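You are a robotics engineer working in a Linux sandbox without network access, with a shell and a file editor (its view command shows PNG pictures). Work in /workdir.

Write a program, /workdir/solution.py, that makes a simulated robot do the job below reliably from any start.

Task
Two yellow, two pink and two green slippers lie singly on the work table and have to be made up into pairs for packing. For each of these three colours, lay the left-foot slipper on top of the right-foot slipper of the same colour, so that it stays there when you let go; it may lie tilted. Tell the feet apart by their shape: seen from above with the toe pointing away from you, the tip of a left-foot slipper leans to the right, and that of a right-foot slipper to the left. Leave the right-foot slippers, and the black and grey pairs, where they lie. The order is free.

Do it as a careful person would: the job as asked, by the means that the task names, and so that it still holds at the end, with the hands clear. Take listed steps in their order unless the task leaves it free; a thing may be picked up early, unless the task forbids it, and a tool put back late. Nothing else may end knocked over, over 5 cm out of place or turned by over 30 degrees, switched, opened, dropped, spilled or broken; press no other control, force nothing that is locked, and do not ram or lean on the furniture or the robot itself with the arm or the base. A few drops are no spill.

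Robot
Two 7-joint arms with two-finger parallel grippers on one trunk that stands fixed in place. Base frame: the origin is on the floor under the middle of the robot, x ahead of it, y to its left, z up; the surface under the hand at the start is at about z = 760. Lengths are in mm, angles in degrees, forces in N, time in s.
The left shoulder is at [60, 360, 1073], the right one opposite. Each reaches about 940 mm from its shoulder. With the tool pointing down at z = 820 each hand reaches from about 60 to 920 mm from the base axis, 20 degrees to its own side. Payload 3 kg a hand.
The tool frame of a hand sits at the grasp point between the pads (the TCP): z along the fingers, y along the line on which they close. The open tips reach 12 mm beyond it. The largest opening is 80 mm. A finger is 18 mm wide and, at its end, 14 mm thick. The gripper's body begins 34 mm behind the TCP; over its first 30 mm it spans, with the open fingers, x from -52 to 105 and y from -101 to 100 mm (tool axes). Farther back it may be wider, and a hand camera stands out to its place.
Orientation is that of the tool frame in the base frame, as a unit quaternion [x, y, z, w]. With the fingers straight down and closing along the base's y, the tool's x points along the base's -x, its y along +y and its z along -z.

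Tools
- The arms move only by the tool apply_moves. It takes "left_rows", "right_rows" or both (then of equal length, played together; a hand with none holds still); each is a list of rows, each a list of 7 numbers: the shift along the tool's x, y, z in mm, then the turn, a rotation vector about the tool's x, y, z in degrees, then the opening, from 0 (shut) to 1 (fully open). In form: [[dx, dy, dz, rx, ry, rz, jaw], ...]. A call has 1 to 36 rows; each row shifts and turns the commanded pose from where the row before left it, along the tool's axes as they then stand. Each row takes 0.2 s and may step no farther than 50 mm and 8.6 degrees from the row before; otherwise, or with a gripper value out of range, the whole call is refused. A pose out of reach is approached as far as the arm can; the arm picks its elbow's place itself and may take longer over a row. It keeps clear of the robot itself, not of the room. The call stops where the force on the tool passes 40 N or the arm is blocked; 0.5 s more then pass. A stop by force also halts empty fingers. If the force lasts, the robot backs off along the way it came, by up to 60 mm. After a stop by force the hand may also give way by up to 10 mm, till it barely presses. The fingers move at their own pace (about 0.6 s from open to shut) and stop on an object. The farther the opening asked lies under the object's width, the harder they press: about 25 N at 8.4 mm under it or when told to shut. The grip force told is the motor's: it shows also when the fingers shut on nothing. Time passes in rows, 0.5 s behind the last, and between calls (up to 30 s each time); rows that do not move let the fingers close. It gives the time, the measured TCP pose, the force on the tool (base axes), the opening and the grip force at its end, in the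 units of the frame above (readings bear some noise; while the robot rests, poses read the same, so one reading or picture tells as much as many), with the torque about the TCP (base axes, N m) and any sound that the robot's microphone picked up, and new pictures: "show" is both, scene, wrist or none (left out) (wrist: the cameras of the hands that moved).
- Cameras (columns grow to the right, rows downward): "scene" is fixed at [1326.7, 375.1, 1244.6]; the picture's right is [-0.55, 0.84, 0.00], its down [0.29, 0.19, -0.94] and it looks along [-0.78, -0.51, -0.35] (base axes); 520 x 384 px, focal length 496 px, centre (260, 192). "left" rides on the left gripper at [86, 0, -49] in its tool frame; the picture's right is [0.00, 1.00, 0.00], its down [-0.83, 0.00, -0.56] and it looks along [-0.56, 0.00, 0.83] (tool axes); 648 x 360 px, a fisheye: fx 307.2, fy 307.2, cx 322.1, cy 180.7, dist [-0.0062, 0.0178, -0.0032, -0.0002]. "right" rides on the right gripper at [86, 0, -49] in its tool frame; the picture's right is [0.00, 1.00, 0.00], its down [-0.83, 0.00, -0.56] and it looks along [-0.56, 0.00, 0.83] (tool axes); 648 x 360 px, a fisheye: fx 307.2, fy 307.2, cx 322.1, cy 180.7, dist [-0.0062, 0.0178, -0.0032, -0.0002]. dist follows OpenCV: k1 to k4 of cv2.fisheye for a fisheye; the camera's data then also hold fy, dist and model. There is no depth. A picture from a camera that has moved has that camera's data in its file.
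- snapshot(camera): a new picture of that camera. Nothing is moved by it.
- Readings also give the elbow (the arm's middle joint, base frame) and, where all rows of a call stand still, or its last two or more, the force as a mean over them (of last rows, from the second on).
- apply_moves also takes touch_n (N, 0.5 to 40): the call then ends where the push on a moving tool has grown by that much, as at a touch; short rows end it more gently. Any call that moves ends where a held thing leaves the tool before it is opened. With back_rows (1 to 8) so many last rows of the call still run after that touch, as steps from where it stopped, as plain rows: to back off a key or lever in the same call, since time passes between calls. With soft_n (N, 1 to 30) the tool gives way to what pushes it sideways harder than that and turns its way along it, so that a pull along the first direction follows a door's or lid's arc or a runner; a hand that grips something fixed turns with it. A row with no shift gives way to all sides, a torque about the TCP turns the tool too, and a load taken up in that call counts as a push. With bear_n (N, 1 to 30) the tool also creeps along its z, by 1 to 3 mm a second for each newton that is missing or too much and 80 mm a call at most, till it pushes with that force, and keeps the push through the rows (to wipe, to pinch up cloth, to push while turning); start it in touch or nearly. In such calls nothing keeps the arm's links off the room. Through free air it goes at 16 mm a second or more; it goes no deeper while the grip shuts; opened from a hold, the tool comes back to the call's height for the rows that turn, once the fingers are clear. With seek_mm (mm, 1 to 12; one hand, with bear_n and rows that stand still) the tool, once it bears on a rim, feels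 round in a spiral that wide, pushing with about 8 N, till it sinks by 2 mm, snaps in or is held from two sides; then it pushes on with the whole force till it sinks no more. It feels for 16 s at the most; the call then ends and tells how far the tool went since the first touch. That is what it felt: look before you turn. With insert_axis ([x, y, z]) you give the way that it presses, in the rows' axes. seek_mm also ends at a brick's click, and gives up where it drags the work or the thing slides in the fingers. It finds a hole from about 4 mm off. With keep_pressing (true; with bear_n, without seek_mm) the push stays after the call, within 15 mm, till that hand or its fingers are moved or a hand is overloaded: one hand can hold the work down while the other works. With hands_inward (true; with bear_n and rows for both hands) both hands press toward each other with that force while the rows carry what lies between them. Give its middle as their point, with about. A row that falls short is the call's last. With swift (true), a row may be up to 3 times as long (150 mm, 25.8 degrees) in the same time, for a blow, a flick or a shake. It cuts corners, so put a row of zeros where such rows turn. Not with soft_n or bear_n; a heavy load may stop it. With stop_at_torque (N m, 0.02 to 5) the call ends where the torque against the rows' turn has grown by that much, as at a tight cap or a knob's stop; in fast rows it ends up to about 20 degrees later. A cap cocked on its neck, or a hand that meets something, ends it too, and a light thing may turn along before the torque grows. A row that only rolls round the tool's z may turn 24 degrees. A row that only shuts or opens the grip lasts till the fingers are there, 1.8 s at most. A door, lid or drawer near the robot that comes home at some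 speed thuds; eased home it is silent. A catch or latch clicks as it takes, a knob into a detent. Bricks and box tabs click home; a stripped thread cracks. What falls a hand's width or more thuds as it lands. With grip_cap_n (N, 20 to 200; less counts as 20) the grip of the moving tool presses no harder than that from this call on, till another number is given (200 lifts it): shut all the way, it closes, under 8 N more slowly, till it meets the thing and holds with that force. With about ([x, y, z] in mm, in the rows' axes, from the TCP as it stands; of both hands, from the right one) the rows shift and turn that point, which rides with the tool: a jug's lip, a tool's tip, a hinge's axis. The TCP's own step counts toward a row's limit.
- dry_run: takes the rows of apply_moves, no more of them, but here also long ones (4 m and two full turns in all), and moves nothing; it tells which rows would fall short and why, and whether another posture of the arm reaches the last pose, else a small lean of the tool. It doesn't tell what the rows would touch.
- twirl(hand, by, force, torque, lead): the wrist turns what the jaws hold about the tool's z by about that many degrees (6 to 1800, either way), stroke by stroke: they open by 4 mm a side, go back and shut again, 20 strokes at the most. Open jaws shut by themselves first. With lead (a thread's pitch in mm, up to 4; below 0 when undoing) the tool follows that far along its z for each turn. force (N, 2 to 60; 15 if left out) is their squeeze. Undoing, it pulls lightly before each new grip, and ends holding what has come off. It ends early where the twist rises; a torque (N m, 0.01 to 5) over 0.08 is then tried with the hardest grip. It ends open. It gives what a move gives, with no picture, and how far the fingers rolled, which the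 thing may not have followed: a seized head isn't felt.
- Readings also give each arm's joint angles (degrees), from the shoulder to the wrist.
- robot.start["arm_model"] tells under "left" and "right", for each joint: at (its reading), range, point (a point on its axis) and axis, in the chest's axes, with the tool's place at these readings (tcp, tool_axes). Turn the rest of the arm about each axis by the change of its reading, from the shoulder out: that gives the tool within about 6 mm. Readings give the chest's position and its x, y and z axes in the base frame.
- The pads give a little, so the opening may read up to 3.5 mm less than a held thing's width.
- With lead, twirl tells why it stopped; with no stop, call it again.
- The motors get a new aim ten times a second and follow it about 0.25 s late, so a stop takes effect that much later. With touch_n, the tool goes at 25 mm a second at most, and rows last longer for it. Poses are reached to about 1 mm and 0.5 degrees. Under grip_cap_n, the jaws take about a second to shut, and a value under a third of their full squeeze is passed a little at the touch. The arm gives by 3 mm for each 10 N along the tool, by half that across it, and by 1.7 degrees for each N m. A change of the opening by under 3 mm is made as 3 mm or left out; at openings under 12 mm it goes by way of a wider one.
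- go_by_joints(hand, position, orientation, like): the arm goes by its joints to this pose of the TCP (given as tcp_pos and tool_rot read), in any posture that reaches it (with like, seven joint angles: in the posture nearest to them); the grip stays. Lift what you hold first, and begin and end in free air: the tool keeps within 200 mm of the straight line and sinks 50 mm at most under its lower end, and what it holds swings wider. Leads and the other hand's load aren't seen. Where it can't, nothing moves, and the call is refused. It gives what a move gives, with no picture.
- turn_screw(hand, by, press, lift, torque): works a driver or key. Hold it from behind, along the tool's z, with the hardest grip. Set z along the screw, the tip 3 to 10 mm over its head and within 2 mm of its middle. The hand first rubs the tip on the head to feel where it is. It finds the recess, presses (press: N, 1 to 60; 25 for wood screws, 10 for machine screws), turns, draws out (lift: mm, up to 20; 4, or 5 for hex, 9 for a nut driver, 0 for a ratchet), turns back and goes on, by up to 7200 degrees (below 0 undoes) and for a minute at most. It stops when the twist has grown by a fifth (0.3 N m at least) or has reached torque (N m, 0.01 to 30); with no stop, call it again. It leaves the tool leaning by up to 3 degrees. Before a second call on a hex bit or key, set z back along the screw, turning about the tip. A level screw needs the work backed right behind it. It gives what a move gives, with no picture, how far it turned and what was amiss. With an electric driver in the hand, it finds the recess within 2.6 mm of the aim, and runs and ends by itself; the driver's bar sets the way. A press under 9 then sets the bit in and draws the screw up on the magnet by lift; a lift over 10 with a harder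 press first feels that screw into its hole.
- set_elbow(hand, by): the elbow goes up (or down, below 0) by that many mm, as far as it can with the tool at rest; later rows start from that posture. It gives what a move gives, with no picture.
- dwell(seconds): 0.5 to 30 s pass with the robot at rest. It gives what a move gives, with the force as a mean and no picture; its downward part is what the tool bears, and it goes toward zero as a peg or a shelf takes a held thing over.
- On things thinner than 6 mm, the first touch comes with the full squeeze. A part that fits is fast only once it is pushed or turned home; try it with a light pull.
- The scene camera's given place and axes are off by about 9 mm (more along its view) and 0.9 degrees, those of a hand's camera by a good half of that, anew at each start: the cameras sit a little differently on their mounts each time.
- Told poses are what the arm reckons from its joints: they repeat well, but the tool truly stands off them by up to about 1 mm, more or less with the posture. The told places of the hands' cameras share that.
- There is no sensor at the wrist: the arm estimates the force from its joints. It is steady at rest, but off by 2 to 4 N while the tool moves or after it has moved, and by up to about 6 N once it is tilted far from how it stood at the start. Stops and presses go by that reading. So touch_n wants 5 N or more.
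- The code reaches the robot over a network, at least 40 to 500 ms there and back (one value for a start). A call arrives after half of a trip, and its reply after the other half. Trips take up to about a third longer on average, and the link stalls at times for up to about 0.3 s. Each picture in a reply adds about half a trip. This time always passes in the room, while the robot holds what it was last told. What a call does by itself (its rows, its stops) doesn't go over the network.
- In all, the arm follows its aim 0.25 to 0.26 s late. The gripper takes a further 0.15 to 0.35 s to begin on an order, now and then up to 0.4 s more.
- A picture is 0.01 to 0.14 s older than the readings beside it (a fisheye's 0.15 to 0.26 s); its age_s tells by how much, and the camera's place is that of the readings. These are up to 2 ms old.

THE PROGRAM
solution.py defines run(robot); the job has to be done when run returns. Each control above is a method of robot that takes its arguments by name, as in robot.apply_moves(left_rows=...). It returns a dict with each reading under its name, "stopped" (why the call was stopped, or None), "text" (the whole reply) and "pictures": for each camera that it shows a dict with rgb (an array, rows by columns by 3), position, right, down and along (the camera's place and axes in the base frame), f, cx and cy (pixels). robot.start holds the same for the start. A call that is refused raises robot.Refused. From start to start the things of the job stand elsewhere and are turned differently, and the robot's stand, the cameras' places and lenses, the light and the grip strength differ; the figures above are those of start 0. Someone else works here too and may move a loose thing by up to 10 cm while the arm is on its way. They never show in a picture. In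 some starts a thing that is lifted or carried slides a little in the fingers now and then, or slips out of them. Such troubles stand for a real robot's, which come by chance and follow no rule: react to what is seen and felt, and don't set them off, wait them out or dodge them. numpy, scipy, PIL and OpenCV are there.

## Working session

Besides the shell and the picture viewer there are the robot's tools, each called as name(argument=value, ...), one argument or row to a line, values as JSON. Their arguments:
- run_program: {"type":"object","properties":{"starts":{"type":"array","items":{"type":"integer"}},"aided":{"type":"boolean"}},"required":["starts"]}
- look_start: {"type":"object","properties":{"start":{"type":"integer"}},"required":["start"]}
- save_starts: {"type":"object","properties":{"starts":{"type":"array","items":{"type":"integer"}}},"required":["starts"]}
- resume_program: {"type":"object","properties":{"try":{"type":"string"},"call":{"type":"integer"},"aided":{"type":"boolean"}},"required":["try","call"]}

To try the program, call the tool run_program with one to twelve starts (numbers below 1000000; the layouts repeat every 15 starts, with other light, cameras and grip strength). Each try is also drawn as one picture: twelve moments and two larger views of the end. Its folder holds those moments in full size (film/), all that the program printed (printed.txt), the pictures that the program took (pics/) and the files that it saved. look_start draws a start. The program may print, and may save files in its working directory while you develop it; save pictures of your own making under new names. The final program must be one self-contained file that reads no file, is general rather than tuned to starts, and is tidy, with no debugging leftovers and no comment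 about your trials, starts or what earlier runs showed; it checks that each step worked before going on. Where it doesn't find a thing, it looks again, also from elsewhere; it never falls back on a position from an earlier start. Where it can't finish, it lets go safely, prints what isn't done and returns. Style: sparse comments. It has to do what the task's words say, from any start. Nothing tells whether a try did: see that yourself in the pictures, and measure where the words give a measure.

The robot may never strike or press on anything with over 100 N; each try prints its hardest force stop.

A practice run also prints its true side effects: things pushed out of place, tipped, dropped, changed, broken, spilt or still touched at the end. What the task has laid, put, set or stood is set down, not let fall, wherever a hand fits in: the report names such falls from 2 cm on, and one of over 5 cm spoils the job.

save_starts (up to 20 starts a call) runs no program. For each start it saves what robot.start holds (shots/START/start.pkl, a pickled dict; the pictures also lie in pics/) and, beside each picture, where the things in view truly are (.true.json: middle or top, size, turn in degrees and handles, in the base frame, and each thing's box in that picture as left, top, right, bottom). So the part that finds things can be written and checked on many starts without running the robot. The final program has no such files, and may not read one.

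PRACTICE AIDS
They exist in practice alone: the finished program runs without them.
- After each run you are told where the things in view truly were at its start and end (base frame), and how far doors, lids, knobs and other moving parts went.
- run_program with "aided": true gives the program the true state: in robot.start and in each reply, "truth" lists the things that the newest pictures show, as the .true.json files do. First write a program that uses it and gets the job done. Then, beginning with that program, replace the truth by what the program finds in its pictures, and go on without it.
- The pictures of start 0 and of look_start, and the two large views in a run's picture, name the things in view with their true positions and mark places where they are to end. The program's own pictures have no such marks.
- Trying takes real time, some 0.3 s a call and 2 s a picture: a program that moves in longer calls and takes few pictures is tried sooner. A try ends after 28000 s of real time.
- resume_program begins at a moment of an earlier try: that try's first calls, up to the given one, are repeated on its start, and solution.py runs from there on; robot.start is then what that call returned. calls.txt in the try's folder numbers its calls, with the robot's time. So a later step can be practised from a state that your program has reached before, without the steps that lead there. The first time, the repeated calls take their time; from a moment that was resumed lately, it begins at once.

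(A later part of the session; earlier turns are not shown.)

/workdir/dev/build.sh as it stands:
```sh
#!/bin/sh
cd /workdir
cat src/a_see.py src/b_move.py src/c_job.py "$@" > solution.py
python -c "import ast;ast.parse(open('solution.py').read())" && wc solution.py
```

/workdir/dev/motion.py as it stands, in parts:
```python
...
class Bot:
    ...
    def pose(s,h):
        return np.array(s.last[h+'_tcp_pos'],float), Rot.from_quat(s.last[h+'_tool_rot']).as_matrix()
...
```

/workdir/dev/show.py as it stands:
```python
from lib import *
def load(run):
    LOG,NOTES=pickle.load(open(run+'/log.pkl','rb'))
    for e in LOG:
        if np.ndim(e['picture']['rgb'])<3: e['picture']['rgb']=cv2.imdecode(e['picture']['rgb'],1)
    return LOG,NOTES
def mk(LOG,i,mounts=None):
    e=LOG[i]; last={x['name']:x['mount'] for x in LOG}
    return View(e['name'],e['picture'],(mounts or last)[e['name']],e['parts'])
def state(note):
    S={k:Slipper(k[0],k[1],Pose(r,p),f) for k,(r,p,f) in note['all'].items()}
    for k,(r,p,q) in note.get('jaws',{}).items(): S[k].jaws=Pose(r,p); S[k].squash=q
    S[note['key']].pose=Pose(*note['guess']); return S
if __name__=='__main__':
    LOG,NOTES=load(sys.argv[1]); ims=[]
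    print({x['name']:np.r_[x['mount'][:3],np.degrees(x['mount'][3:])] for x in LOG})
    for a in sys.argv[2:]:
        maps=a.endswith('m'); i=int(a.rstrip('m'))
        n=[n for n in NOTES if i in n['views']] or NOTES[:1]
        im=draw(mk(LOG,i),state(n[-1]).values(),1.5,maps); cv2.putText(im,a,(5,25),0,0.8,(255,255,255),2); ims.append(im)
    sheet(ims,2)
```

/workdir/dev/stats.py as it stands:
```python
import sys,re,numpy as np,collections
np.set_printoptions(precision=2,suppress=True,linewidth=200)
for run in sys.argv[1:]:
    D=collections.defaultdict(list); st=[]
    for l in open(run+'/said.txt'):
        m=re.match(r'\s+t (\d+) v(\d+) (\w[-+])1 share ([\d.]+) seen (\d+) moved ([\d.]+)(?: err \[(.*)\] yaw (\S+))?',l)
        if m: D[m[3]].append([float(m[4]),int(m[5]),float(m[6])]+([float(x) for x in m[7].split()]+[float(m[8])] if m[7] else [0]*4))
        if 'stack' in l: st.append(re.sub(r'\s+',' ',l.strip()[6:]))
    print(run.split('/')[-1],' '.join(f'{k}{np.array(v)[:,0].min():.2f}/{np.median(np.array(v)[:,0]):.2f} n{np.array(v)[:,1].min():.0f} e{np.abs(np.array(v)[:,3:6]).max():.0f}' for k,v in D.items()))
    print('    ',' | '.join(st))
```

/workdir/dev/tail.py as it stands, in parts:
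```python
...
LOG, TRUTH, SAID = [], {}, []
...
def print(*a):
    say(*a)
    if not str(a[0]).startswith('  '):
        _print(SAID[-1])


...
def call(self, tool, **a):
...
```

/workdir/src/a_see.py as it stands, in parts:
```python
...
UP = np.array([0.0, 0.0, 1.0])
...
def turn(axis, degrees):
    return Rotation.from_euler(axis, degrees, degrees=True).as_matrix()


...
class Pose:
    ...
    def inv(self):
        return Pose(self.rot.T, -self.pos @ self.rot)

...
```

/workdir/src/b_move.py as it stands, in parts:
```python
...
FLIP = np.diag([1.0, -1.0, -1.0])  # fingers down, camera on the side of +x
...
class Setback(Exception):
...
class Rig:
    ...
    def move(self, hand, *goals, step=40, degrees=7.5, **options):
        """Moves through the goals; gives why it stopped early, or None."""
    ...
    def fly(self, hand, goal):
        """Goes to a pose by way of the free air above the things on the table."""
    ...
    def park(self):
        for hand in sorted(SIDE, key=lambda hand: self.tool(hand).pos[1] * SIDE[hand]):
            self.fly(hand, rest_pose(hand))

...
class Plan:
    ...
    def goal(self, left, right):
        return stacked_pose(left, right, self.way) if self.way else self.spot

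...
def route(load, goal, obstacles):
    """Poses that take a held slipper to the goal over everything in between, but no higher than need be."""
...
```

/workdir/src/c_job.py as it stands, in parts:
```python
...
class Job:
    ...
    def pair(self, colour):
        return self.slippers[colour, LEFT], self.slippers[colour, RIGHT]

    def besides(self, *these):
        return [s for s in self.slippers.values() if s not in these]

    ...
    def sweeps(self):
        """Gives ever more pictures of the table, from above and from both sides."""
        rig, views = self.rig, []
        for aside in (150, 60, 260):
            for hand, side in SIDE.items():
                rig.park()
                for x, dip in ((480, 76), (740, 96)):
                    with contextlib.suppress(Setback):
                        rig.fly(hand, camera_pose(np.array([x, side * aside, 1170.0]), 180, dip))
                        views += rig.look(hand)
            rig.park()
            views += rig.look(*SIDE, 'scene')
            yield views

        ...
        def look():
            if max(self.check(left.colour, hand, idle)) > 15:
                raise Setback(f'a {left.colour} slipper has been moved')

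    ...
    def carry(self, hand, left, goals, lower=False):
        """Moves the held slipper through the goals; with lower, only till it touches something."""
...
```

```bash
cd /workdir && python dev/stats.py runs/019_start* | grep '\['; sed -n 18,52p runs/019_start82/said.txt | cut -c1-200; sed -n 78,100p runs/019_start82/calls.txt | tr '\n' ';'; ls runs/019_start82/film
```

```text
     [-19.1 4. 100.9] [ -1.1 -19.4 1.1] | [ -6.2 1.1 100.2] [-179. 23.8 0. ] | [-17.3 2. 90.9] [ -0.2 -19.4 2. ]
     [ -8. 1. 104.] [-179.5 23.3 -0.9] | [-6.6 -2.2 99.4] [176.9 24.2 -2.9] | [-15.7 6.3 91.1] [ -1.9 -19.4 -0.5]
     [ -2.6 -185.9 30.8] [167.4 0.2 -0.5] | [ -5.7 -0.9 104.6] [178.2 24.2 -1.5] | [-19.2 6.3 97.1] [ -0.5 -19.1 -2.5] | [-16.6 4.3 91.2] [ -1.3 -19.2 -0. ]
     [-19.4 4.7 100.7] [ -0.5 -19.5 -0.4] | [-20.5 7.3 96.2] [ 3.2 -19.4 -1.1] | [-18.1 6. 90.2] [ 0.2 -19.3 -2.7]
     [-18.9 5.4 101.5] [ -1.1 -19. -0.4] | [-20.7 7. 96.3] [ 0.6 -19.2 -1.4] | [-19. 3. 89.8] [ -0.4 -19.4 1. ]
     [ -6.7 2.2 104.8] [-178.3 24.5 1. ] | [-20.3 5.1 96.4] [ 2.8 -19.1 -2.6] | [-18. 5. 90.6] [ -0.8 -19.4 -1. ]
     [ -5. -182.8 31. ] [167.4 -0.2 -0.4] | [ -7.5 0.3 105.3] [179.6 24.3 -2. ] | [-19. 4.4 96.6] [ 0.6 -19.5 -0.8] | [-17.3 4.4 91.3] [ -0.7 -19.1 -1.4]
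     [-21.5 6.2 100. ] [ -0.9 -19.6 -1.1] | [-19.9 5.6 96.3] [ 3.2 -19.3 -2.1] | [-15.8 8.1 91. ] [ -1.6 -19.6 -1.3]
   t 115 v22 g+1 share 0.90 seen 483 moved 4.1 
   t 115 v22 g-1 share 0.88 seen 489 moved 0.7 
   stack [  -5.  -182.8   31. ] [167.4  -0.2  -0.4]
green right -1 50 -1 5
   t 133 v25 g+1 share 0.90 seen 346 moved 1.0 
   t 133 v25 g-1 share 0.83 seen 302 moved 1.3 
   t 140 v27 g+1 share 0.89 seen 273 moved 0.7 
   t 140 v27 g-1 share 0.82 seen 220 moved 0.6 
   t 146 v29 g+1 share 0.87 seen 256 moved 0.2 
   t 146 v29 g-1 share 0.84 seen 214 moved 0.2 
   t 156 v31 g+1 share 0.84 seen 244 moved 5.3 
   t 156 v31 g-1 share 0.86 seen 293 moved 0.7 
   off 17.6 181.4 14.6 0.31
   t 160 stop: stopped in row 4 (right hand): the held thing left the tool; the commanded pose is now the measured one
the green slipper slipped out
   t 201 v34 g-1 share 0.87 seen 588 moved 1.1 
   t 201 v34 g+1 share 0.88 seen 598 moved 100.9 
   t 201 v34 y+1 share 0.81 seen 547 moved 0.4 
   t 201 v34 y-1 share 0.83 seen 575 moved 0.4 
   t 201 v34 p+1 share 0.82 seen 592 moved 0.2 
   t 201 v34 p-1 share 0.91 seen 568 moved 0.2 
green right -1 50 -1 14
   t 213 v41 g+1 share 0.91 seen 340 moved 0.7 
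   t 213 v41 g-1 share 0.79 seen 281 moved 1.0 
   t 221 v43 g+1 share 0.90 seen 270 moved 0.6 
   t 221 v43 g-1 share 0.83 seen 173 moved 2.0 
   t 226 v45 g+1 share 0.85 seen 254 moved 0.1 
   t 226 v45 g-1 share 0.84 seen 176 moved 1.1 
   t 237 v47 g+1 share 0.87 seen 256 moved 5.4 
   t 237 v47 g-1 share 0.86 seen 264 moved 0.7 
   off 42.0 165.7 7.0 0.31
   t 250 v50 g+1 share 0.82 seen 205 moved 4.8 
   t 250 v50 g-1 share 0.84 seen 216 moved 0.8 
   off 3.9 0.89 15.8 0.31
   t 254 stop: stopped in row 6 (right hand): the force on the tool changed by as much as was asked; the commanded pose now lies on the row's line, as far along as the tool got
78 146.0 s snapshot;79 146.4 s snapshot;80 147.7 s apply_moves;81 149.7 s apply_moves;82 151.0 s apply_moves;83 152.3 s dwell;84 155.0 s apply_moves;85 156.3 s dwell;86 156.5 s snapshot;87 157.1 s snapshot;88 157.5 s snapshot;89 159.7 s apply_moves;90 162.9 s apply_moves;91 168.0 s apply_moves;92 170.8 s apply_moves;93 174.8 s apply_moves;94 176.0 s dwell;95 176.3 s snapshot;96 179.3 s apply_moves;97 180.6 s dwell;98 180.8 s snapshot;99 185.2 s apply_moves;100 189.1 s apply_moves;00_0s.png
01_38s.png
02_64s.png
03_99s.png
04_116s.png
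05_158s.png
06_199s.png
07_251s.png
08_296s.png
09_373s.png
10_400s.png
11_438s.png
```

View /workdir/runs/019_start82/film.png

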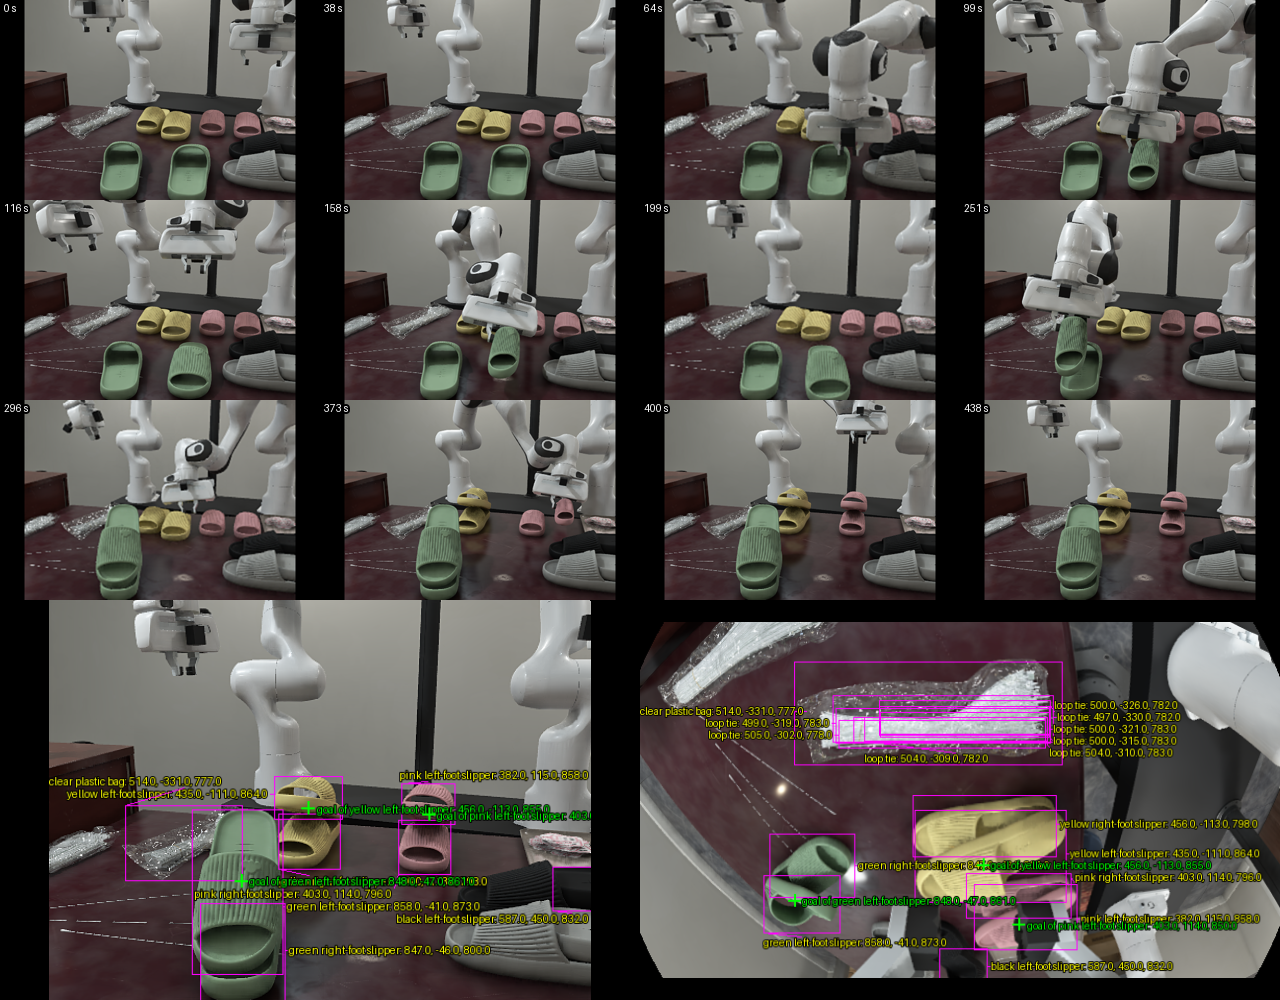

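```bash
cd /workdir && cat > dev/exp_drop.py <<'EOF'

_place, DROPPED = Job.place, set()
def place(self, plan, left, right, idle):
    if left.colour in DROPPED or not plan.way:
        return _place(self, plan, left, right, idle)
    DROPPED.add(left.colour)
    hand, rig = plan.hand, self.rig
    side = np.sign(right.pose.inv()(left.middle)[1]) * right.pose.rot[:, 1]
    self.carry(hand, left, [left.pose + UP * 50])
    self.carry(hand, left, route(left, plan.goal(left, right) + UP * 20 + side * {'green': 55, 'yellow': 45, 'pink': 38}[left.colour], self.besides(left)))
    rig.opening[hand] = 26
    rig.call('apply_moves', **{hand + '_rows': [[0, 0, 0, 0, 0, 0, .33], [0, 0, 0, 0, 0, 0, .33], [0, 0, -45, 0, 0, 0, .33]]})
    raise Setback('staged drop %s' % [(t['centre'], t['tilt']) for t in TRUTH.values() if t['name'].startswith(left.colour + ' left')])
Job.place = place
EOF
dev/build.sh dev/tail.py dev/exp_drop.py
```

```text
 1180  6370 53079 solution.py
```

run_program(
  starts=[1,3],
  aided=true,
)

```text
start 1: the program ran to its end; ended at 731 s after 310 calls; force stops 0; side effects: pink left was dropped, not set down; picture: runs/020_start1/film.png
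truly, at the start (base frame, mm): yellow left-foot slipper middle [506.0, -48.0, 798.0], turned -82.0 degrees; yellow right-foot slipper middle [415.0, -206.0, 798.0], turned 86.0 degrees; pink left-foot slipper middle [414.0, 198.0, 796.0], turned -85.0 degrees; pink right-foot slipper middle [426.0, 72.0, 796.0], turned -85.0 degrees; green left-foot slipper middle [768.0, 71.0, 800.0], turned -85.0 degrees; green right-foot slipper middle [781.0, -70.0, 800.0], turned -85.0 degrees; loop tie middle [523.0, -351.0, 782.0]; loop tie middle [523.0, -352.0, 783.0]; loop tie middle [524.0, -344.0, 778.0]; loop tie middle [521.0, -340.0, 776.0]; loop tie middle [519.0, -357.0, 783.0]; loop tie middle [518.0, -362.0, 783.0]; loop tie middle [519.0, -364.0, 783.0]; loop tie middle [519.0, -368.0, 782.0]; loop tie middle [516.0, -372.0, 782.0]; clear plastic bag middle [533.0, -374.0, 777.0]
truly, at the end (base frame, mm): yellow left-foot slipper middle [426.0, -208.0, 867.0], turned -94.0 degrees; yellow right-foot slipper middle [414.0, -206.0, 798.0], turned 86.0 degrees; pink left-foot slipper middle [628.0, -311.0, 797.0], turned -99.0 degrees; pink right-foot slipper middle [426.0, 71.0, 796.0], turned -85.0 degrees; green left-foot slipper middle [761.0, -72.0, 870.0], turned -85.0 degrees; green right-foot slipper middle [783.0, -71.0, 800.0], turned -85.0 degrees; loop tie middle [513.0, -375.0, 782.0]; loop tie middle [515.0, -368.0, 783.0]; loop tie middle [515.0, -369.0, 783.0]; loop tie middle [516.0, -372.0, 782.0]; loop tie middle [517.0, -361.0, 783.0]; loop tie middle [519.0, -354.0, 782.0]; clear plastic bag middle [531.0, -368.0, 776.0]; black left-foot slipper middle [614.0, 407.0, 832.0], turned 11.0 degrees; tie bundle middle [513.0, -361.0, 772.0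]; loop tie middle [519.0, -341.0, 774.0]
truly, parts that move: spray bottle trigger turns from 0 (shut) to 20 (open) degrees: -0 at the start, -0 to -0 on the way, -0 at the end
green right -1 30 1 0
staged drop [([714.0, -25.0, 899.0], 31)]
yellow right 1 30 -1 3
staged drop [([438.0, -79.0, 798.0], 0)]
green right 1 30 1 14
yellow right 1 30 -1 3
pink right -1 30 1 1
staged drop [([363.0, 101.0, 891.0], 30)]
green pair: done
yellow pair: done
pink pair: NOT done

start 3: the program ran to its end; ended at 685 s after 374 calls; force stops 0; side effects: none; picture: runs/020_start3/film.png
truly, at the start (base frame, mm): yellow left-foot slipper middle [472.0, -188.0, 798.0], turned -88.0 degrees; yellow right-foot slipper middle [445.0, -337.0, 798.0], turned 101.0 degrees; pink left-foot slipper middle [411.0, 67.0, 796.0], turned -91.0 degrees; pink right-foot slipper middle [368.0, -60.0, 796.0], turned -89.0 degrees; green left-foot slipper middle [747.0, -102.0, 800.0], turned -91.0 degrees; green right-foot slipper middle [783.0, -270.0, 800.0], turned 108.0 degrees; black right-foot slipper middle [643.0, 138.0, 801.0], turned -175.0 degrees; hang tag middle [332.0, 177.0, 766.0], turned -43.0 degrees; hang tag middle [343.0, 204.0, 773.0], turned -126.0 degrees; hang tag middle [325.0, 192.0, 774.0], turned -6.0 degrees; hang tag middle [350.0, 203.0, 765.0], turned 80.0 degrees; hang tag middle [344.0, 212.0, 772.0], turned 63.0 degrees; hang tag middle [328.0, 203.0, 775.0], turned -60.0 degrees; hang tag middle [323.0, 173.0, 764.0], turned -100.0 degrees; black left-foot slipper middle [634.0, 250.0, 832.0], turned 5.0 degrees; hang tag middle [322.0, 204.0, 778.0], turned -115.0 degrees
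truly, at the end (base frame, mm): yellow left-foot slipper middle [452.0, -342.0, 868.0], turned -81.0 degrees; yellow right-foot slipper middle [442.0, -338.0, 798.0], turned 101.0 degrees; pink left-foot slipper middle [357.0, -64.0, 860.0], turned 91.0 degrees; pink right-foot slipper middle [368.0, -61.0, 796.0], turned -89.0 degrees; green left-foot slipper middle [797.0, -271.0, 872.0], turned -70.0 degrees; green right-foot slipper middle [785.0, -276.0, 800.0], turned 107.0 degrees; loop tie middle [467.0, -504.0, 783.0]; loop tie middle [466.0, -493.0, 778.0]; loop tie middle [465.0, -515.0, 783.0]; loop tie middle [461.0, -516.0, 783.0]; loop tie middle [458.0, -517.0, 782.0]; loop tie middle [457.0, -518.0, 782.0]; loop tie middle [457.0, -519.0, 782.0]; loop tie middle [453.0, -521.0, 782.0]; loop tie middle [462.0, -483.0, 767.0]; tie bundle middle [453.0, -506.0, 772.0]
green right -1 30 -1 0
a green slipper has been moved
green right -1 30 -1 3
staged drop [([781.0, -221.0, 911.0], 33)]
yellow right 1 30 -1 3
staged drop [([424.0, -253.0, 818.0], 53)]
green right -1 20 -1 7
yellow right -1 20 -1 12
pink left -1 30 1 12
staged drop [([309.0, -28.0, 890.0], 27)]
pink right -1 10 -1 21
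green pair: done
yellow pair: done
pink pair: done
```

```bash
cd /workdir && grep -n -A40 "staged drop \[(\[363" runs/020_start1/said.txt | grep "p+1\|stop" | cut -c1-150; grep -A9 staged runs/020_start[13]/said.txt | grep "+1 \|staged" | awk '$10>8 || /staged/' | cut -c1-170; python - <<'EOF'
import sys; sys.path.insert(0,'dev')
from show import *
LOG,N=load('runs/020_start1'); print(len(LOG), LOG[-1]['truth']['pink left-foot slipper'])
EOF
```

```text
102-   t 628 v92 p+1 share 0.19 seen 433 moved 684.1 err [ 312.2  236.7 -284.1] yaw -60.4 tilt 0.0/25.0
103-   t 628 v92 p+1 share 0.19 seen 433 moved 684.1 err [ 312.2  236.7 -284.1] yaw -60.4 tilt 0.0/25.0
109-   t 676 v92 p+1 share 0.01 seen 857 moved 9.3 err [ -77.7  518.1 -199. ] yaw 121.3 tilt 21.2/26.0
110-   t 676 v92 p+1 share 0.10 seen 857 moved 268.7 err [ -34.4  274.2 -229. ] yaw 110.4 tilt 28.1/26.0
116-   t 728 v92 p+1 share 0.01 seen 1282 moved 9.0 err [-228.6  422.6   84.4] yaw 11.0 tilt 21.6/1.0
117-   t 728 v92 p+1 share 0.10 seen 1282 moved 284.4 err [-190.3  176.3   87.7] yaw -5.0 tilt 33.7/1.0
runs/020_start1/said.txt:staged drop [([714.0, -25.0, 899.0], 31)]
runs/020_start1/said.txt-   t 140 v13 g+1 share 0.09 seen 314 moved 27.9 err [ 275.7  390.  -184.8] yaw 113.6 tilt 14.8/26.0
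runs/020_start1/said.txt-   t 140 v13 y+1 share 0.47 seen 631 moved 1.2 err [-0.7  0.9  0.4] yaw 1.0 tilt 0.0/0.0
runs/020_start1/said.txt-   t 140 v13 p+1 share 0.81 seen 668 moved 0.1 err [ 0.2 -1.  -0.3] yaw 0.8 tilt 0.0/0.0
runs/020_start1/said.txt-   t 140 v13 g+1 share 0.09 seen 314 moved 27.9 err [ 275.7  390.  -184.8] yaw 113.6 tilt 14.8/26.0
runs/020_start1/said.txt-   t 186 v13 g+1 share 0.07 seen 634 moved 73.1 err [ 246.   395.2 -191.8] yaw 101.7 tilt 33.3/27.0
runs/020_start1/said.txt:staged drop [([438.0, -79.0, 798.0], 0)]
runs/020_start1/said.txt-   t 352 v40 g+1 share 0.40 seen 342 moved 660.2 err [  2.7   2.7 -17.9] yaw -0.7 tilt 0.0/9.0
runs/020_start1/said.txt-   t 352 v40 y+1 share 0.86 seen 361 moved 153.3 err [-0.1  0.6  0. ] yaw -0.3 tilt 0.0/0.0
runs/020_start1/said.txt-   t 352 v40 p+1 share 0.85 seen 669 moved 0.4 err [ 0.3 -0.8 -0.2] yaw 0.9 tilt 0.0/0.0
runs/020_start1/said.txt-   t 352 v40 g+1 share 0.71 seen 324 moved 657.0 err [-0.9  1.  -0.9] yaw 0.3 tilt 9.2/9.0
runs/020_start1/said.txt-   t 368 v47 g+1 share 0.80 seen 230 moved 4.6 err [ 0.9  1.5 -1.1] yaw -0.0 tilt 7.9/9.0
runs/020_start1/said.txt:staged drop [([363.0, 101.0, 891.0], 30)]
runs/020_start1/said.txt-   t 628 v92 g+1 share 0.49 seen 323 moved 2.3 err [-1.1 -0.3 -1.5] yaw 0.5 tilt 19.8/19.0
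runs/020_start1/said.txt-   t 628 v92 y+1 share 0.62 seen 333 moved 2.8 err [0.8 0.2 0. ] yaw -0.4 tilt 23.1/23.0
runs/020_start1/said.txt-   t 628 v92 p+1 share 0.19 seen 433 moved 684.1 err [ 312.2  236.7 -284.1] yaw -60.4 tilt 0.0/25.0
runs/020_start1/said.txt-   t 628 v92 p+1 share 0.19 seen 433 moved 684.1 err [ 312.2  236.7 -284.1] yaw -60.4 tilt 0.0/25.0
runs/020_start1/said.txt-   t 676 v92 g+1 share 0.53 seen 696 moved 1.2 err [-1.2  0.4 -1.2] yaw 0.3 tilt 19.7/19.0
runs/020_start3/said.txt:staged drop [([781.0, -221.0, 911.0], 33)]
runs/020_start3/said.txt-   t 171 v24 g+1 share 0.06 seen 359 moved 98.1 err [ 227.9  158.4 -182.1] yaw 149.9 tilt 35.0/30.0
runs/020_start3/said.txt-   t 171 v24 y+1 share 0.34 seen 650 moved 1.0 err [0.1 0.2 0.1] yaw 0.1 tilt 0.0/0.0
runs/020_start3/said.txt-   t 171 v24 p+1 share 0.56 seen 627 moved 0.6 err [ 0.1 -2.3 -0.2] yaw -0.1 tilt 0.0/0.0
runs/020_start3/said.txt-   t 171 v24 g+1 share 0.06 seen 359 moved 98.1 err [ 227.9  158.4 -182.1] yaw 149.9 tilt 35.0/30.0
runs/020_start3/said.txt-   t 171 v24 y+1 share 0.34 seen 649 moved 1.0 err [0.1 0.2 0.1] yaw 0.1 tilt 0.0/0.0
runs/020_start3/said.txt:staged drop [([424.0, -253.0, 818.0], 53)]
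runs/020_start3/said.txt-   t 353 v51 g+1 share 0.29 seen 378 moved 443.2 err [ -9.3 -18.5 -27. ] yaw 178.7 tilt 0.0/4.0
runs/020_start3/said.txt-   t 353 v51 y+1 share 0.48 seen 365 moved 130.8 err [-0.2 -0.8  3.5] yaw 4.8 tilt 50.0/53.0
runs/020_start3/said.txt-   t 353 v51 p+1 share 0.79 seen 632 moved 0.7 err [ 0.2 -1.9  0.1] yaw -0.1 tilt 0.0/0.0
runs/020_start3/said.txt-   t 353 v51 g+1 share 0.57 seen 379 moved 591.6 err [-0.9  3.9 -6.2] yaw 0.5 tilt 6.3/4.0
runs/020_start3/said.txt-   t 367 v58 g+1 share 0.74 seen 198 moved 12.3 err [ 0.7  2.4 -1.8] yaw -0.2 tilt 1.0/4.0
runs/020_start3/said.txt:staged drop [([309.0, -28.0, 890.0], 27)]
runs/020_start3/said.txt-   t 580 v106 g+1 share 0.84 seen 340 moved 2.7 err [ 1.2  0.9 -1. ] yaw -0.7 tilt 23.7/23.0
runs/020_start3/said.txt-   t 580 v106 y+1 share 0.83 seen 332 moved 4.8 err [ 0.4 -0.4 -0.1] yaw -0.3 tilt 22.3/23.0
runs/020_start3/said.txt-   t 580 v106 p+1 share 0.11 seen 414 moved 20.3 err [ 37.7 -17.4  66.5] yaw 2.7 tilt 19.9/68.0
runs/020_start3/said.txt-   t 580 v106 p+1 share 0.71 seen 413 moved 122.1 err [ 1.2 -0.9  1.6] yaw 9.5 tilt 64.5/68.0
runs/020_start3/said.txt-   t 592 v113 p+1 share 0.88 seen 211 moved 5.3 err [ 0.8 -0.  -1.6] yaw 9.8 tilt 67.4/68.0
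113 {'name': 'pink left-foot slipper', 'centre': [628.0, -311.0, 797.0], 'size': [95.0, 240.0, 71.0], 'yaw': -99.0, 'tilt': 1, 'foot_top_z': [760.0, 834.0]}
```

View /workdir/runs/020_start1/film.png

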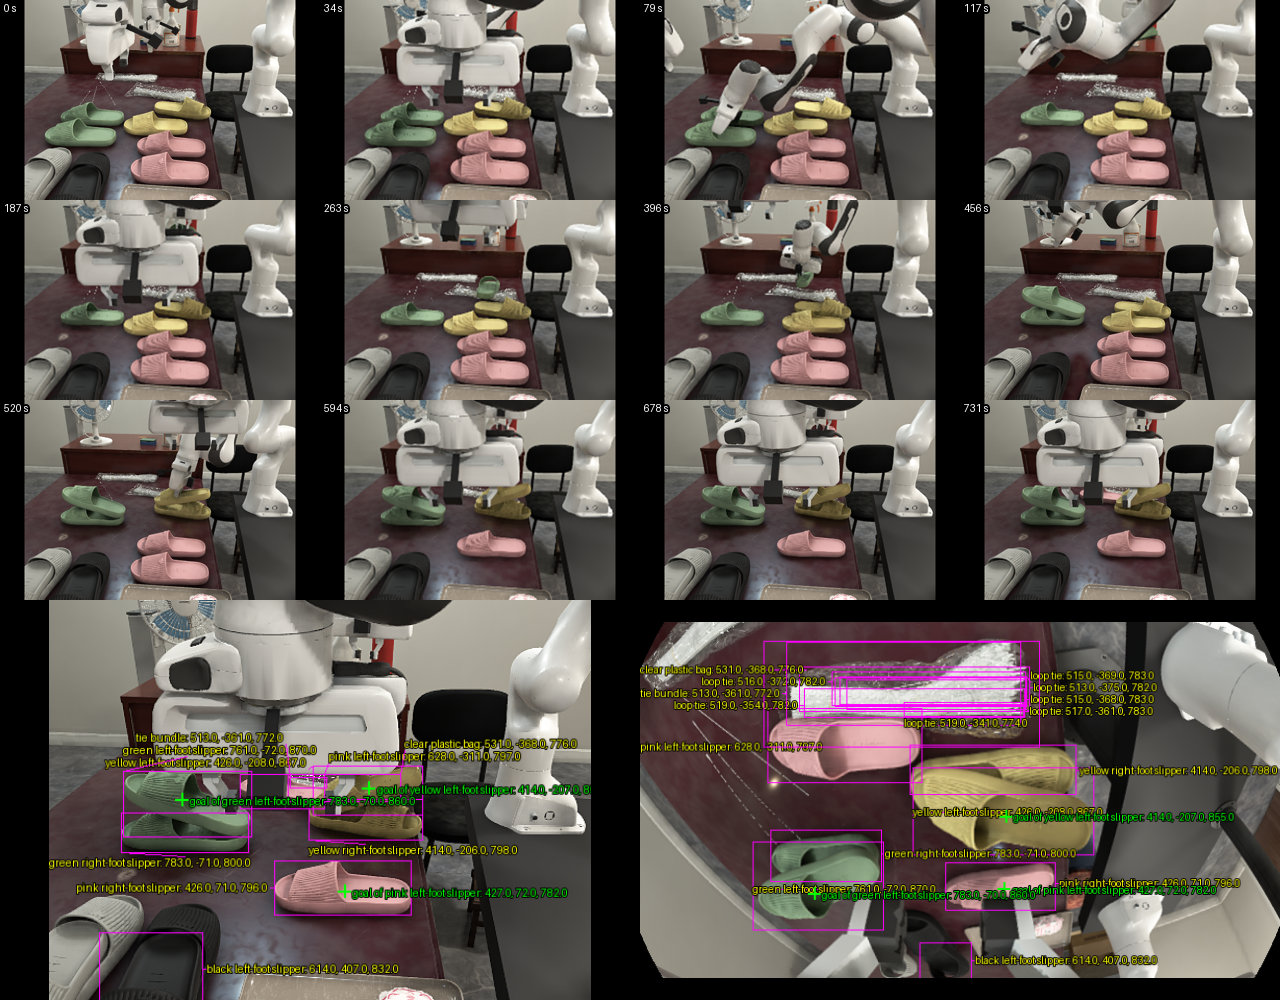

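```bash
cd /workdir && python - <<'EOF'
p='src/c_job.py'; s=open(p).read()
def rep(a,b):
    global s
    assert a in s,a
    s=s.replace(a,b)
rep('''        """Gives ever more pictures of the table, from above and from both sides."""
        rig, views = self.rig, []
        for aside in (150, 60, 260):
''','''        """Gives sets of pictures of the table from above and from both sides, each set from other places."""
        rig = self.rig
        for aside in (150, 260, 60):
            views = []
''')
open(p,'w').write(s)
EOF
cat > dev/exp_drop.py <<'EOF'

_transfer, DROPPED = Job.transfer, set()
def transfer(self, colour, plan):
    _transfer(self, colour, plan)
    if colour in DROPPED or not plan.way:
        return
    DROPPED.add(colour)
    left, right = self.pair(colour)
    hand, rig = 'right', self.rig
    side = np.sign(right.pose.inv()(self.homes[colour].pos)[1]) * right.pose.rot[:, 1]
    rig.park()
    rig.opening[hand] = 0
    p = Pose(turn('y', -20) @ FLIP, left.middle - side * 75 + UP * 5)
    rig.fly(hand, p + UP * 100)
    rig.move(hand, p, p + side * 75, step=10)
    rig.move(hand, p + side * 75 + UP * 100)
    rig.look('scene', hand)
    raise Setback('staged drop %s' % [(t['centre'], t['tilt']) for t in TRUTH.values() if t['name'].startswith(left.colour + ' left')])
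Job.transfer = transfer
EOF
dev/build.sh dev/tail.py dev/exp_drop.py
```

```text
 1186  6367 53053 solution.py
```

run_program(
  starts=[1,3,10],
  aided=true,
)

```text
start 1: the program ran to its end; ended at 779 s after 391 calls; force stops 1, the hardest at 50 N; side effects: none; picture: runs/021_start1/film.png
truly, at the start (base frame, mm): yellow left-foot slipper middle [506.0, -48.0, 798.0], turned -82.0 degrees; yellow right-foot slipper middle [415.0, -206.0, 798.0], turned 86.0 degrees; pink left-foot slipper middle [414.0, 198.0, 796.0], turned -85.0 degrees; pink right-foot slipper middle [426.0, 72.0, 796.0], turned -85.0 degrees; green left-foot slipper middle [768.0, 71.0, 800.0], turned -85.0 degrees; green right-foot slipper middle [781.0, -70.0, 800.0], turned -85.0 degrees; loop tie middle [523.0, -351.0, 782.0]; loop tie middle [523.0, -352.0, 783.0]; loop tie middle [524.0, -344.0, 778.0]; loop tie middle [521.0, -340.0, 776.0]; loop tie middle [519.0, -357.0, 783.0]; loop tie middle [518.0, -362.0, 783.0]; loop tie middle [519.0, -364.0, 783.0]; loop tie middle [519.0, -368.0, 782.0]; loop tie middle [516.0, -372.0, 782.0]; clear plastic bag middle [533.0, -374.0, 777.0]
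truly, at the end (base frame, mm): yellow left-foot slipper middle [432.0, -194.0, 867.0], turned -89.0 degrees; yellow right-foot slipper middle [422.0, -195.0, 798.0], turned 92.0 degrees; pink left-foot slipper middle [408.0, 76.0, 858.0], turned -90.0 degrees; pink right-foot slipper middle [427.0, 75.0, 796.0], turned -86.0 degrees; green left-foot slipper middle [764.0, -68.0, 870.0], turned -91.0 degrees; green right-foot slipper middle [786.0, -74.0, 800.0], turned -86.0 degrees; loop tie middle [516.0, -372.0, 782.0]; loop tie middle [518.0, -362.0, 783.0]; loop tie middle [519.0, -364.0, 783.0]; loop tie middle [519.0, -368.0, 782.0]; loop tie middle [519.0, -357.0, 783.0]; loop tie middle [523.0, -352.0, 783.0]; loop tie middle [523.0, -351.0, 782.0]; clear plastic bag middle [533.0, -374.0, 777.0]; loop tie middle [524.0, -344.0, 778.0]; black left-foot slipper middle [614.0, 407.0, 832.0], turned 11.0 degrees
green right -1 30 1 0
staged drop [([784.0, 13.0, 820.0], 66)]
green left -1 10 1 19
yellow right 1 30 -1 3
staged drop [([424.0, -109.0, 818.0], 51)]
yellow right -1 30 -1 4
pink right -1 30 1 1
staged drop [([411.0, 152.0, 814.0], 58)]
pink right -1 10 1 17
green pair: done
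yellow pair: done
pink pair: done

start 3: the program ran to its end; ended at 593 s after 364 calls; force stops 1, the hardest at 40 N; side effects: none; picture: runs/021_start3/film.png
truly, at the start (base frame, mm): yellow left-foot slipper middle [472.0, -188.0, 798.0], turned -88.0 degrees; yellow right-foot slipper middle [445.0, -337.0, 798.0], turned 101.0 degrees; pink left-foot slipper middle [411.0, 67.0, 796.0], turned -91.0 degrees; pink right-foot slipper middle [368.0, -60.0, 796.0], turned -89.0 degrees; green left-foot slipper middle [747.0, -102.0, 800.0], turned -91.0 degrees; green right-foot slipper middle [783.0, -270.0, 800.0], turned 108.0 degrees; black right-foot slipper middle [643.0, 138.0, 801.0], turned -175.0 degrees; hang tag middle [332.0, 177.0, 766.0], turned -43.0 degrees; hang tag middle [343.0, 204.0, 773.0], turned -126.0 degrees; hang tag middle [325.0, 192.0, 774.0], turned -6.0 degrees; hang tag middle [350.0, 203.0, 765.0], turned 80.0 degrees; hang tag middle [344.0, 212.0, 772.0], turned 63.0 degrees; hang tag middle [328.0, 203.0, 775.0], turned -60.0 degrees; hang tag middle [323.0, 173.0, 764.0], turned -100.0 degrees; black left-foot slipper middle [634.0, 250.0, 832.0], turned 5.0 degrees; hang tag middle [322.0, 204.0, 778.0], turned -115.0 degrees
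truly, at the end (base frame, mm): yellow left-foot slipper middle [458.0, -320.0, 867.0], turned -75.0 degrees; yellow right-foot slipper middle [449.0, -324.0, 798.0], turned 104.0 degrees; pink left-foot slipper middle [346.0, -48.0, 857.0], turned -91.0 degrees; pink right-foot slipper middle [368.0, -58.0, 796.0], turned -88.0 degrees; green left-foot slipper middle [790.0, -248.0, 873.0], turned -72.0 degrees; green right-foot slipper middle [780.0, -253.0, 800.0], turned 108.0 degrees; loop tie middle [453.0, -491.0, 782.0]; loop tie middle [453.0, -492.0, 783.0]; loop tie middle [448.0, -497.0, 783.0]; loop tie middle [454.0, -485.0, 778.0]; loop tie middle [446.0, -501.0, 783.0]; loop tie middle [451.0, -480.0, 776.0]; loop tie middle [447.0, -503.0, 783.0]; loop tie middle [446.0, -507.0, 782.0]; loop tie middle [443.0, -511.0, 782.0]; clear plastic bag middle [459.0, -515.0, 777.0]
green right -1 30 -1 0
staged drop [([771.0, -164.0, 820.0], 69)]
green right -1 20 -1 6
yellow right 1 30 -1 3
staged drop [([429.0, -239.0, 817.0], 63)]
yellow right -1 30 -1 3
pink left -1 30 1 11
staged drop [([346.0, -48.0, 857.0], 20)]
green pair: done
yellow pair: done
pink pair: done

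start 10: the program ran to its end; ended at 820 s after 453 calls; force stops 1, the hardest at 40 N; side effects: none; picture: runs/021_start10/film.png
truly, at the start (base frame, mm): yellow left-foot slipper middle [490.0, -83.0, 798.0], turned -84.0 degrees; yellow right-foot slipper middle [488.0, -250.0, 798.0], turned 98.0 degrees; pink left-foot slipper middle [408.0, 165.0, 796.0], turned -87.0 degrees; pink right-foot slipper middle [415.0, 39.0, 796.0], turned -87.0 degrees; green left-foot slipper middle [757.0, 25.0, 800.0], turned -87.0 degrees; green right-foot slipper middle [801.0, -102.0, 800.0], turned -89.0 degrees; black right-foot slipper middle [633.0, 256.0, 801.0], turned -171.0 degrees; loop tie middle [496.0, -387.0, 782.0]; loop tie middle [496.0, -388.0, 783.0]; loop tie middle [494.0, -376.0, 776.0]; loop tie middle [497.0, -381.0, 778.0]; loop tie middle [492.0, -393.0, 783.0]; loop tie middle [491.0, -398.0, 783.0]; loop tie middle [491.0, -400.0, 783.0]; loop tie middle [491.0, -404.0, 782.0]; loop tie middle [488.0, -408.0, 782.0]
truly, at the end (base frame, mm): yellow left-foot slipper middle [505.0, -239.0, 867.0], turned -78.0 degrees; yellow right-foot slipper middle [494.0, -243.0, 798.0], turned 103.0 degrees; pink left-foot slipper middle [399.0, 169.0, 790.0], turned 105.0 degrees; pink right-foot slipper middle [416.0, 40.0, 796.0], turned -87.0 degrees; green left-foot slipper middle [784.0, -109.0, 870.0], turned -86.0 degrees; green right-foot slipper middle [806.0, -101.0, 800.0], turned -87.0 degrees; loop tie middle [491.0, -398.0, 783.0]; loop tie middle [492.0, -393.0, 783.0]; loop tie middle [491.0, -400.0, 783.0]; loop tie middle [491.0, -404.0, 782.0]; loop tie middle [488.0, -408.0, 782.0]; loop tie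 middle [496.0, -388.0, 783.0]; loop tie middle [496.0, -387.0, 782.0]; loop tie middle [497.0, -381.0, 778.0]; loop tie middle [494.0, -376.0, 776.0]; clear plastic bag middle [505.0, -410.0, 776.0]
truly, parts that move: spray bottle trigger turns from 0 (shut) to 20 (open) degrees: -0 at the start, -0 to -0 on the way, -0 at the end
green right -1 30 1 0
staged drop [([785.0, -11.0, 820.0], 58)]
green left -1 20 1 11
yellow right 1 30 -1 0
staged drop [([479.0, -161.0, 817.0], 59)]
yellow right -1 20 -1 7
pink right -1 30 1 0
a pink slipper has been moved
pink right -1 30 1 3
staged drop [([384.0, 179.0, 790.0], 160)]
green pair: done
yellow pair: done
pink pair: NOT done
```

```bash
cd /workdir && grep -h -B1 -A1 "stop:" runs/021_start*/said.txt | grep -B1 -A1 "stop:" | grep -v "changed by as much" | grep -B1 -A1 "stop:" | cut -c1-170; grep -A200 "160)" runs/021_start10/said.txt | grep "p+1\|stop\|^[a-z]" | cut -c1-140; grep -n "" runs/021_start10/calls.txt | awk '$2>535 && $2<575' | tr '\n' ';'
```

```text
   stack [-17.6   4.   91.1] [ -0.6 -19.4  -0.9]
   t 604 stop: stopped in row 17 (right hand): the force on the tool passed its limit at 50 N (the readings are from after the stop); the commanded pose is now the measur
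staged drop [([411.0, 152.0, 814.0], 58)]
--
   t 611 v135 p-1 share 0.62 seen 184 moved 1.3 err [-0.4 -0.  -0.2] yaw -0.3 tilt 0.0/0.0
   t 616 stop: stopped in row 6 (right hand): the force on the tool passed its limit at 40 N (the readings are from after the stop); the commanded pose is now the measure
   t 653 v137 g-1 share 0.88 seen 314 moved 0.2 err [-1.4  0.1  0.2] yaw -0.4 tilt 0.0/0.0
--
   stack [-19.1  10.   90.5] [ -1.9 -19.3  -2.1]
   t 557 stop: stopped in row 13 (right hand): the force on the tool passed its limit at 40 N (the readings are from after the stop); the commanded pose is now the measur
staged drop [([346.0, -48.0, 857.0], 20)]
staged drop [([384.0, 179.0, 790.0], 160)]
   t 594 v128 p+1 share 0.19 seen 368 moved 212.2 err [-6.4  8.9  6.2] yaw -172.6 tilt 0.0/161.0
   t 594 v128 p+1 share 0.78 seen 368 moved 246.0 err [-1.2 -0.4 -0.1] yaw -179.7 tilt 161.0/161.0
   t 611 v135 p+1 share 0.88 seen 184 moved 2.5 err [-0.6 -1.4 -0.4] yaw -179.7 tilt 160.8/161.0
   t 614 stop: stopped in row 6 (right hand): the force on the tool changed by as much as was asked; the commanded pose now lies on the row'
   t 616 stop: stopped in row 6 (right hand): the force on the tool passed its limit at 40 N (the readings are from after the stop); the com
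   t 653 v137 p+1 share 0.81 seen 563 moved 23.5 err [-0.5 -0.3 -0.1] yaw 178.6 tilt 160.8/161.0
   t 666 v144 p+1 share 0.87 seen 175 moved 3.4 err [ 0.  -1.9 -0.3] yaw 178.9 tilt 161.0/161.0
   t 670 stop: stopped in row 6 (right hand): the force on the tool changed by as much as was asked; the commanded pose now lies on the row'
   t 708 v146 p+1 share 0.82 seen 600 moved 3.7 err [-1.1 -1.4 -0.1] yaw 178.8 tilt 160.8/161.0
   t 721 v153 p+1 share 0.89 seen 175 moved 3.2 err [-0.5 -2.8 -0.3] yaw 178.9 tilt 160.9/161.0
   t 725 stop: stopped in row 6 (right hand): the force on the tool changed by as much as was asked; the commanded pose now lies on the row'
   t 763 v155 p+1 share 0.82 seen 605 moved 3.3 err [-0.2 -1.6  0.1] yaw 178.6 tilt 160.8/161.0
   t 776 v162 p+1 share 0.91 seen 175 moved 2.6 err [ 0.2 -2.6  0.1] yaw 178.8 tilt 160.9/161.0
   t 780 stop: stopped in row 6 (right hand): the force on the tool changed by as much as was asked; the commanded pose now lies on the row'
   t 818 v164 p+1 share 0.84 seen 605 moved 4.7 err [-0.1 -0.7 -0.3] yaw 179.2 tilt 160.9/161.0
green pair: done
yellow pair: done
pink pair: NOT done
313:313 537.1 s apply_moves;314:314 539.1 s apply_moves;315:315 540.4 s dwell;316:316 540.6 s snapshot;317:317 541.0 s snapshot;318:318 541.4 s snapshot;319:319 545.8 s apply_moves;320:320 547.7 s apply_moves;321:321 552.3 s apply_moves;322:322 556.9 s apply_moves;323:323 558.2 s apply_moves;324:324 559.5 s dwell;325:325 559.8 s snapshot;326:326 560.1 s snapshot;327:327 564.4 s apply_moves;328:328 568.4 s apply_moves;329:329 569.6 s dwell;330:330 569.8 s snapshot;331:331 572.7 s apply_moves;332:332 574.0 s dwell;333:333 574.2 s snapshot;
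```

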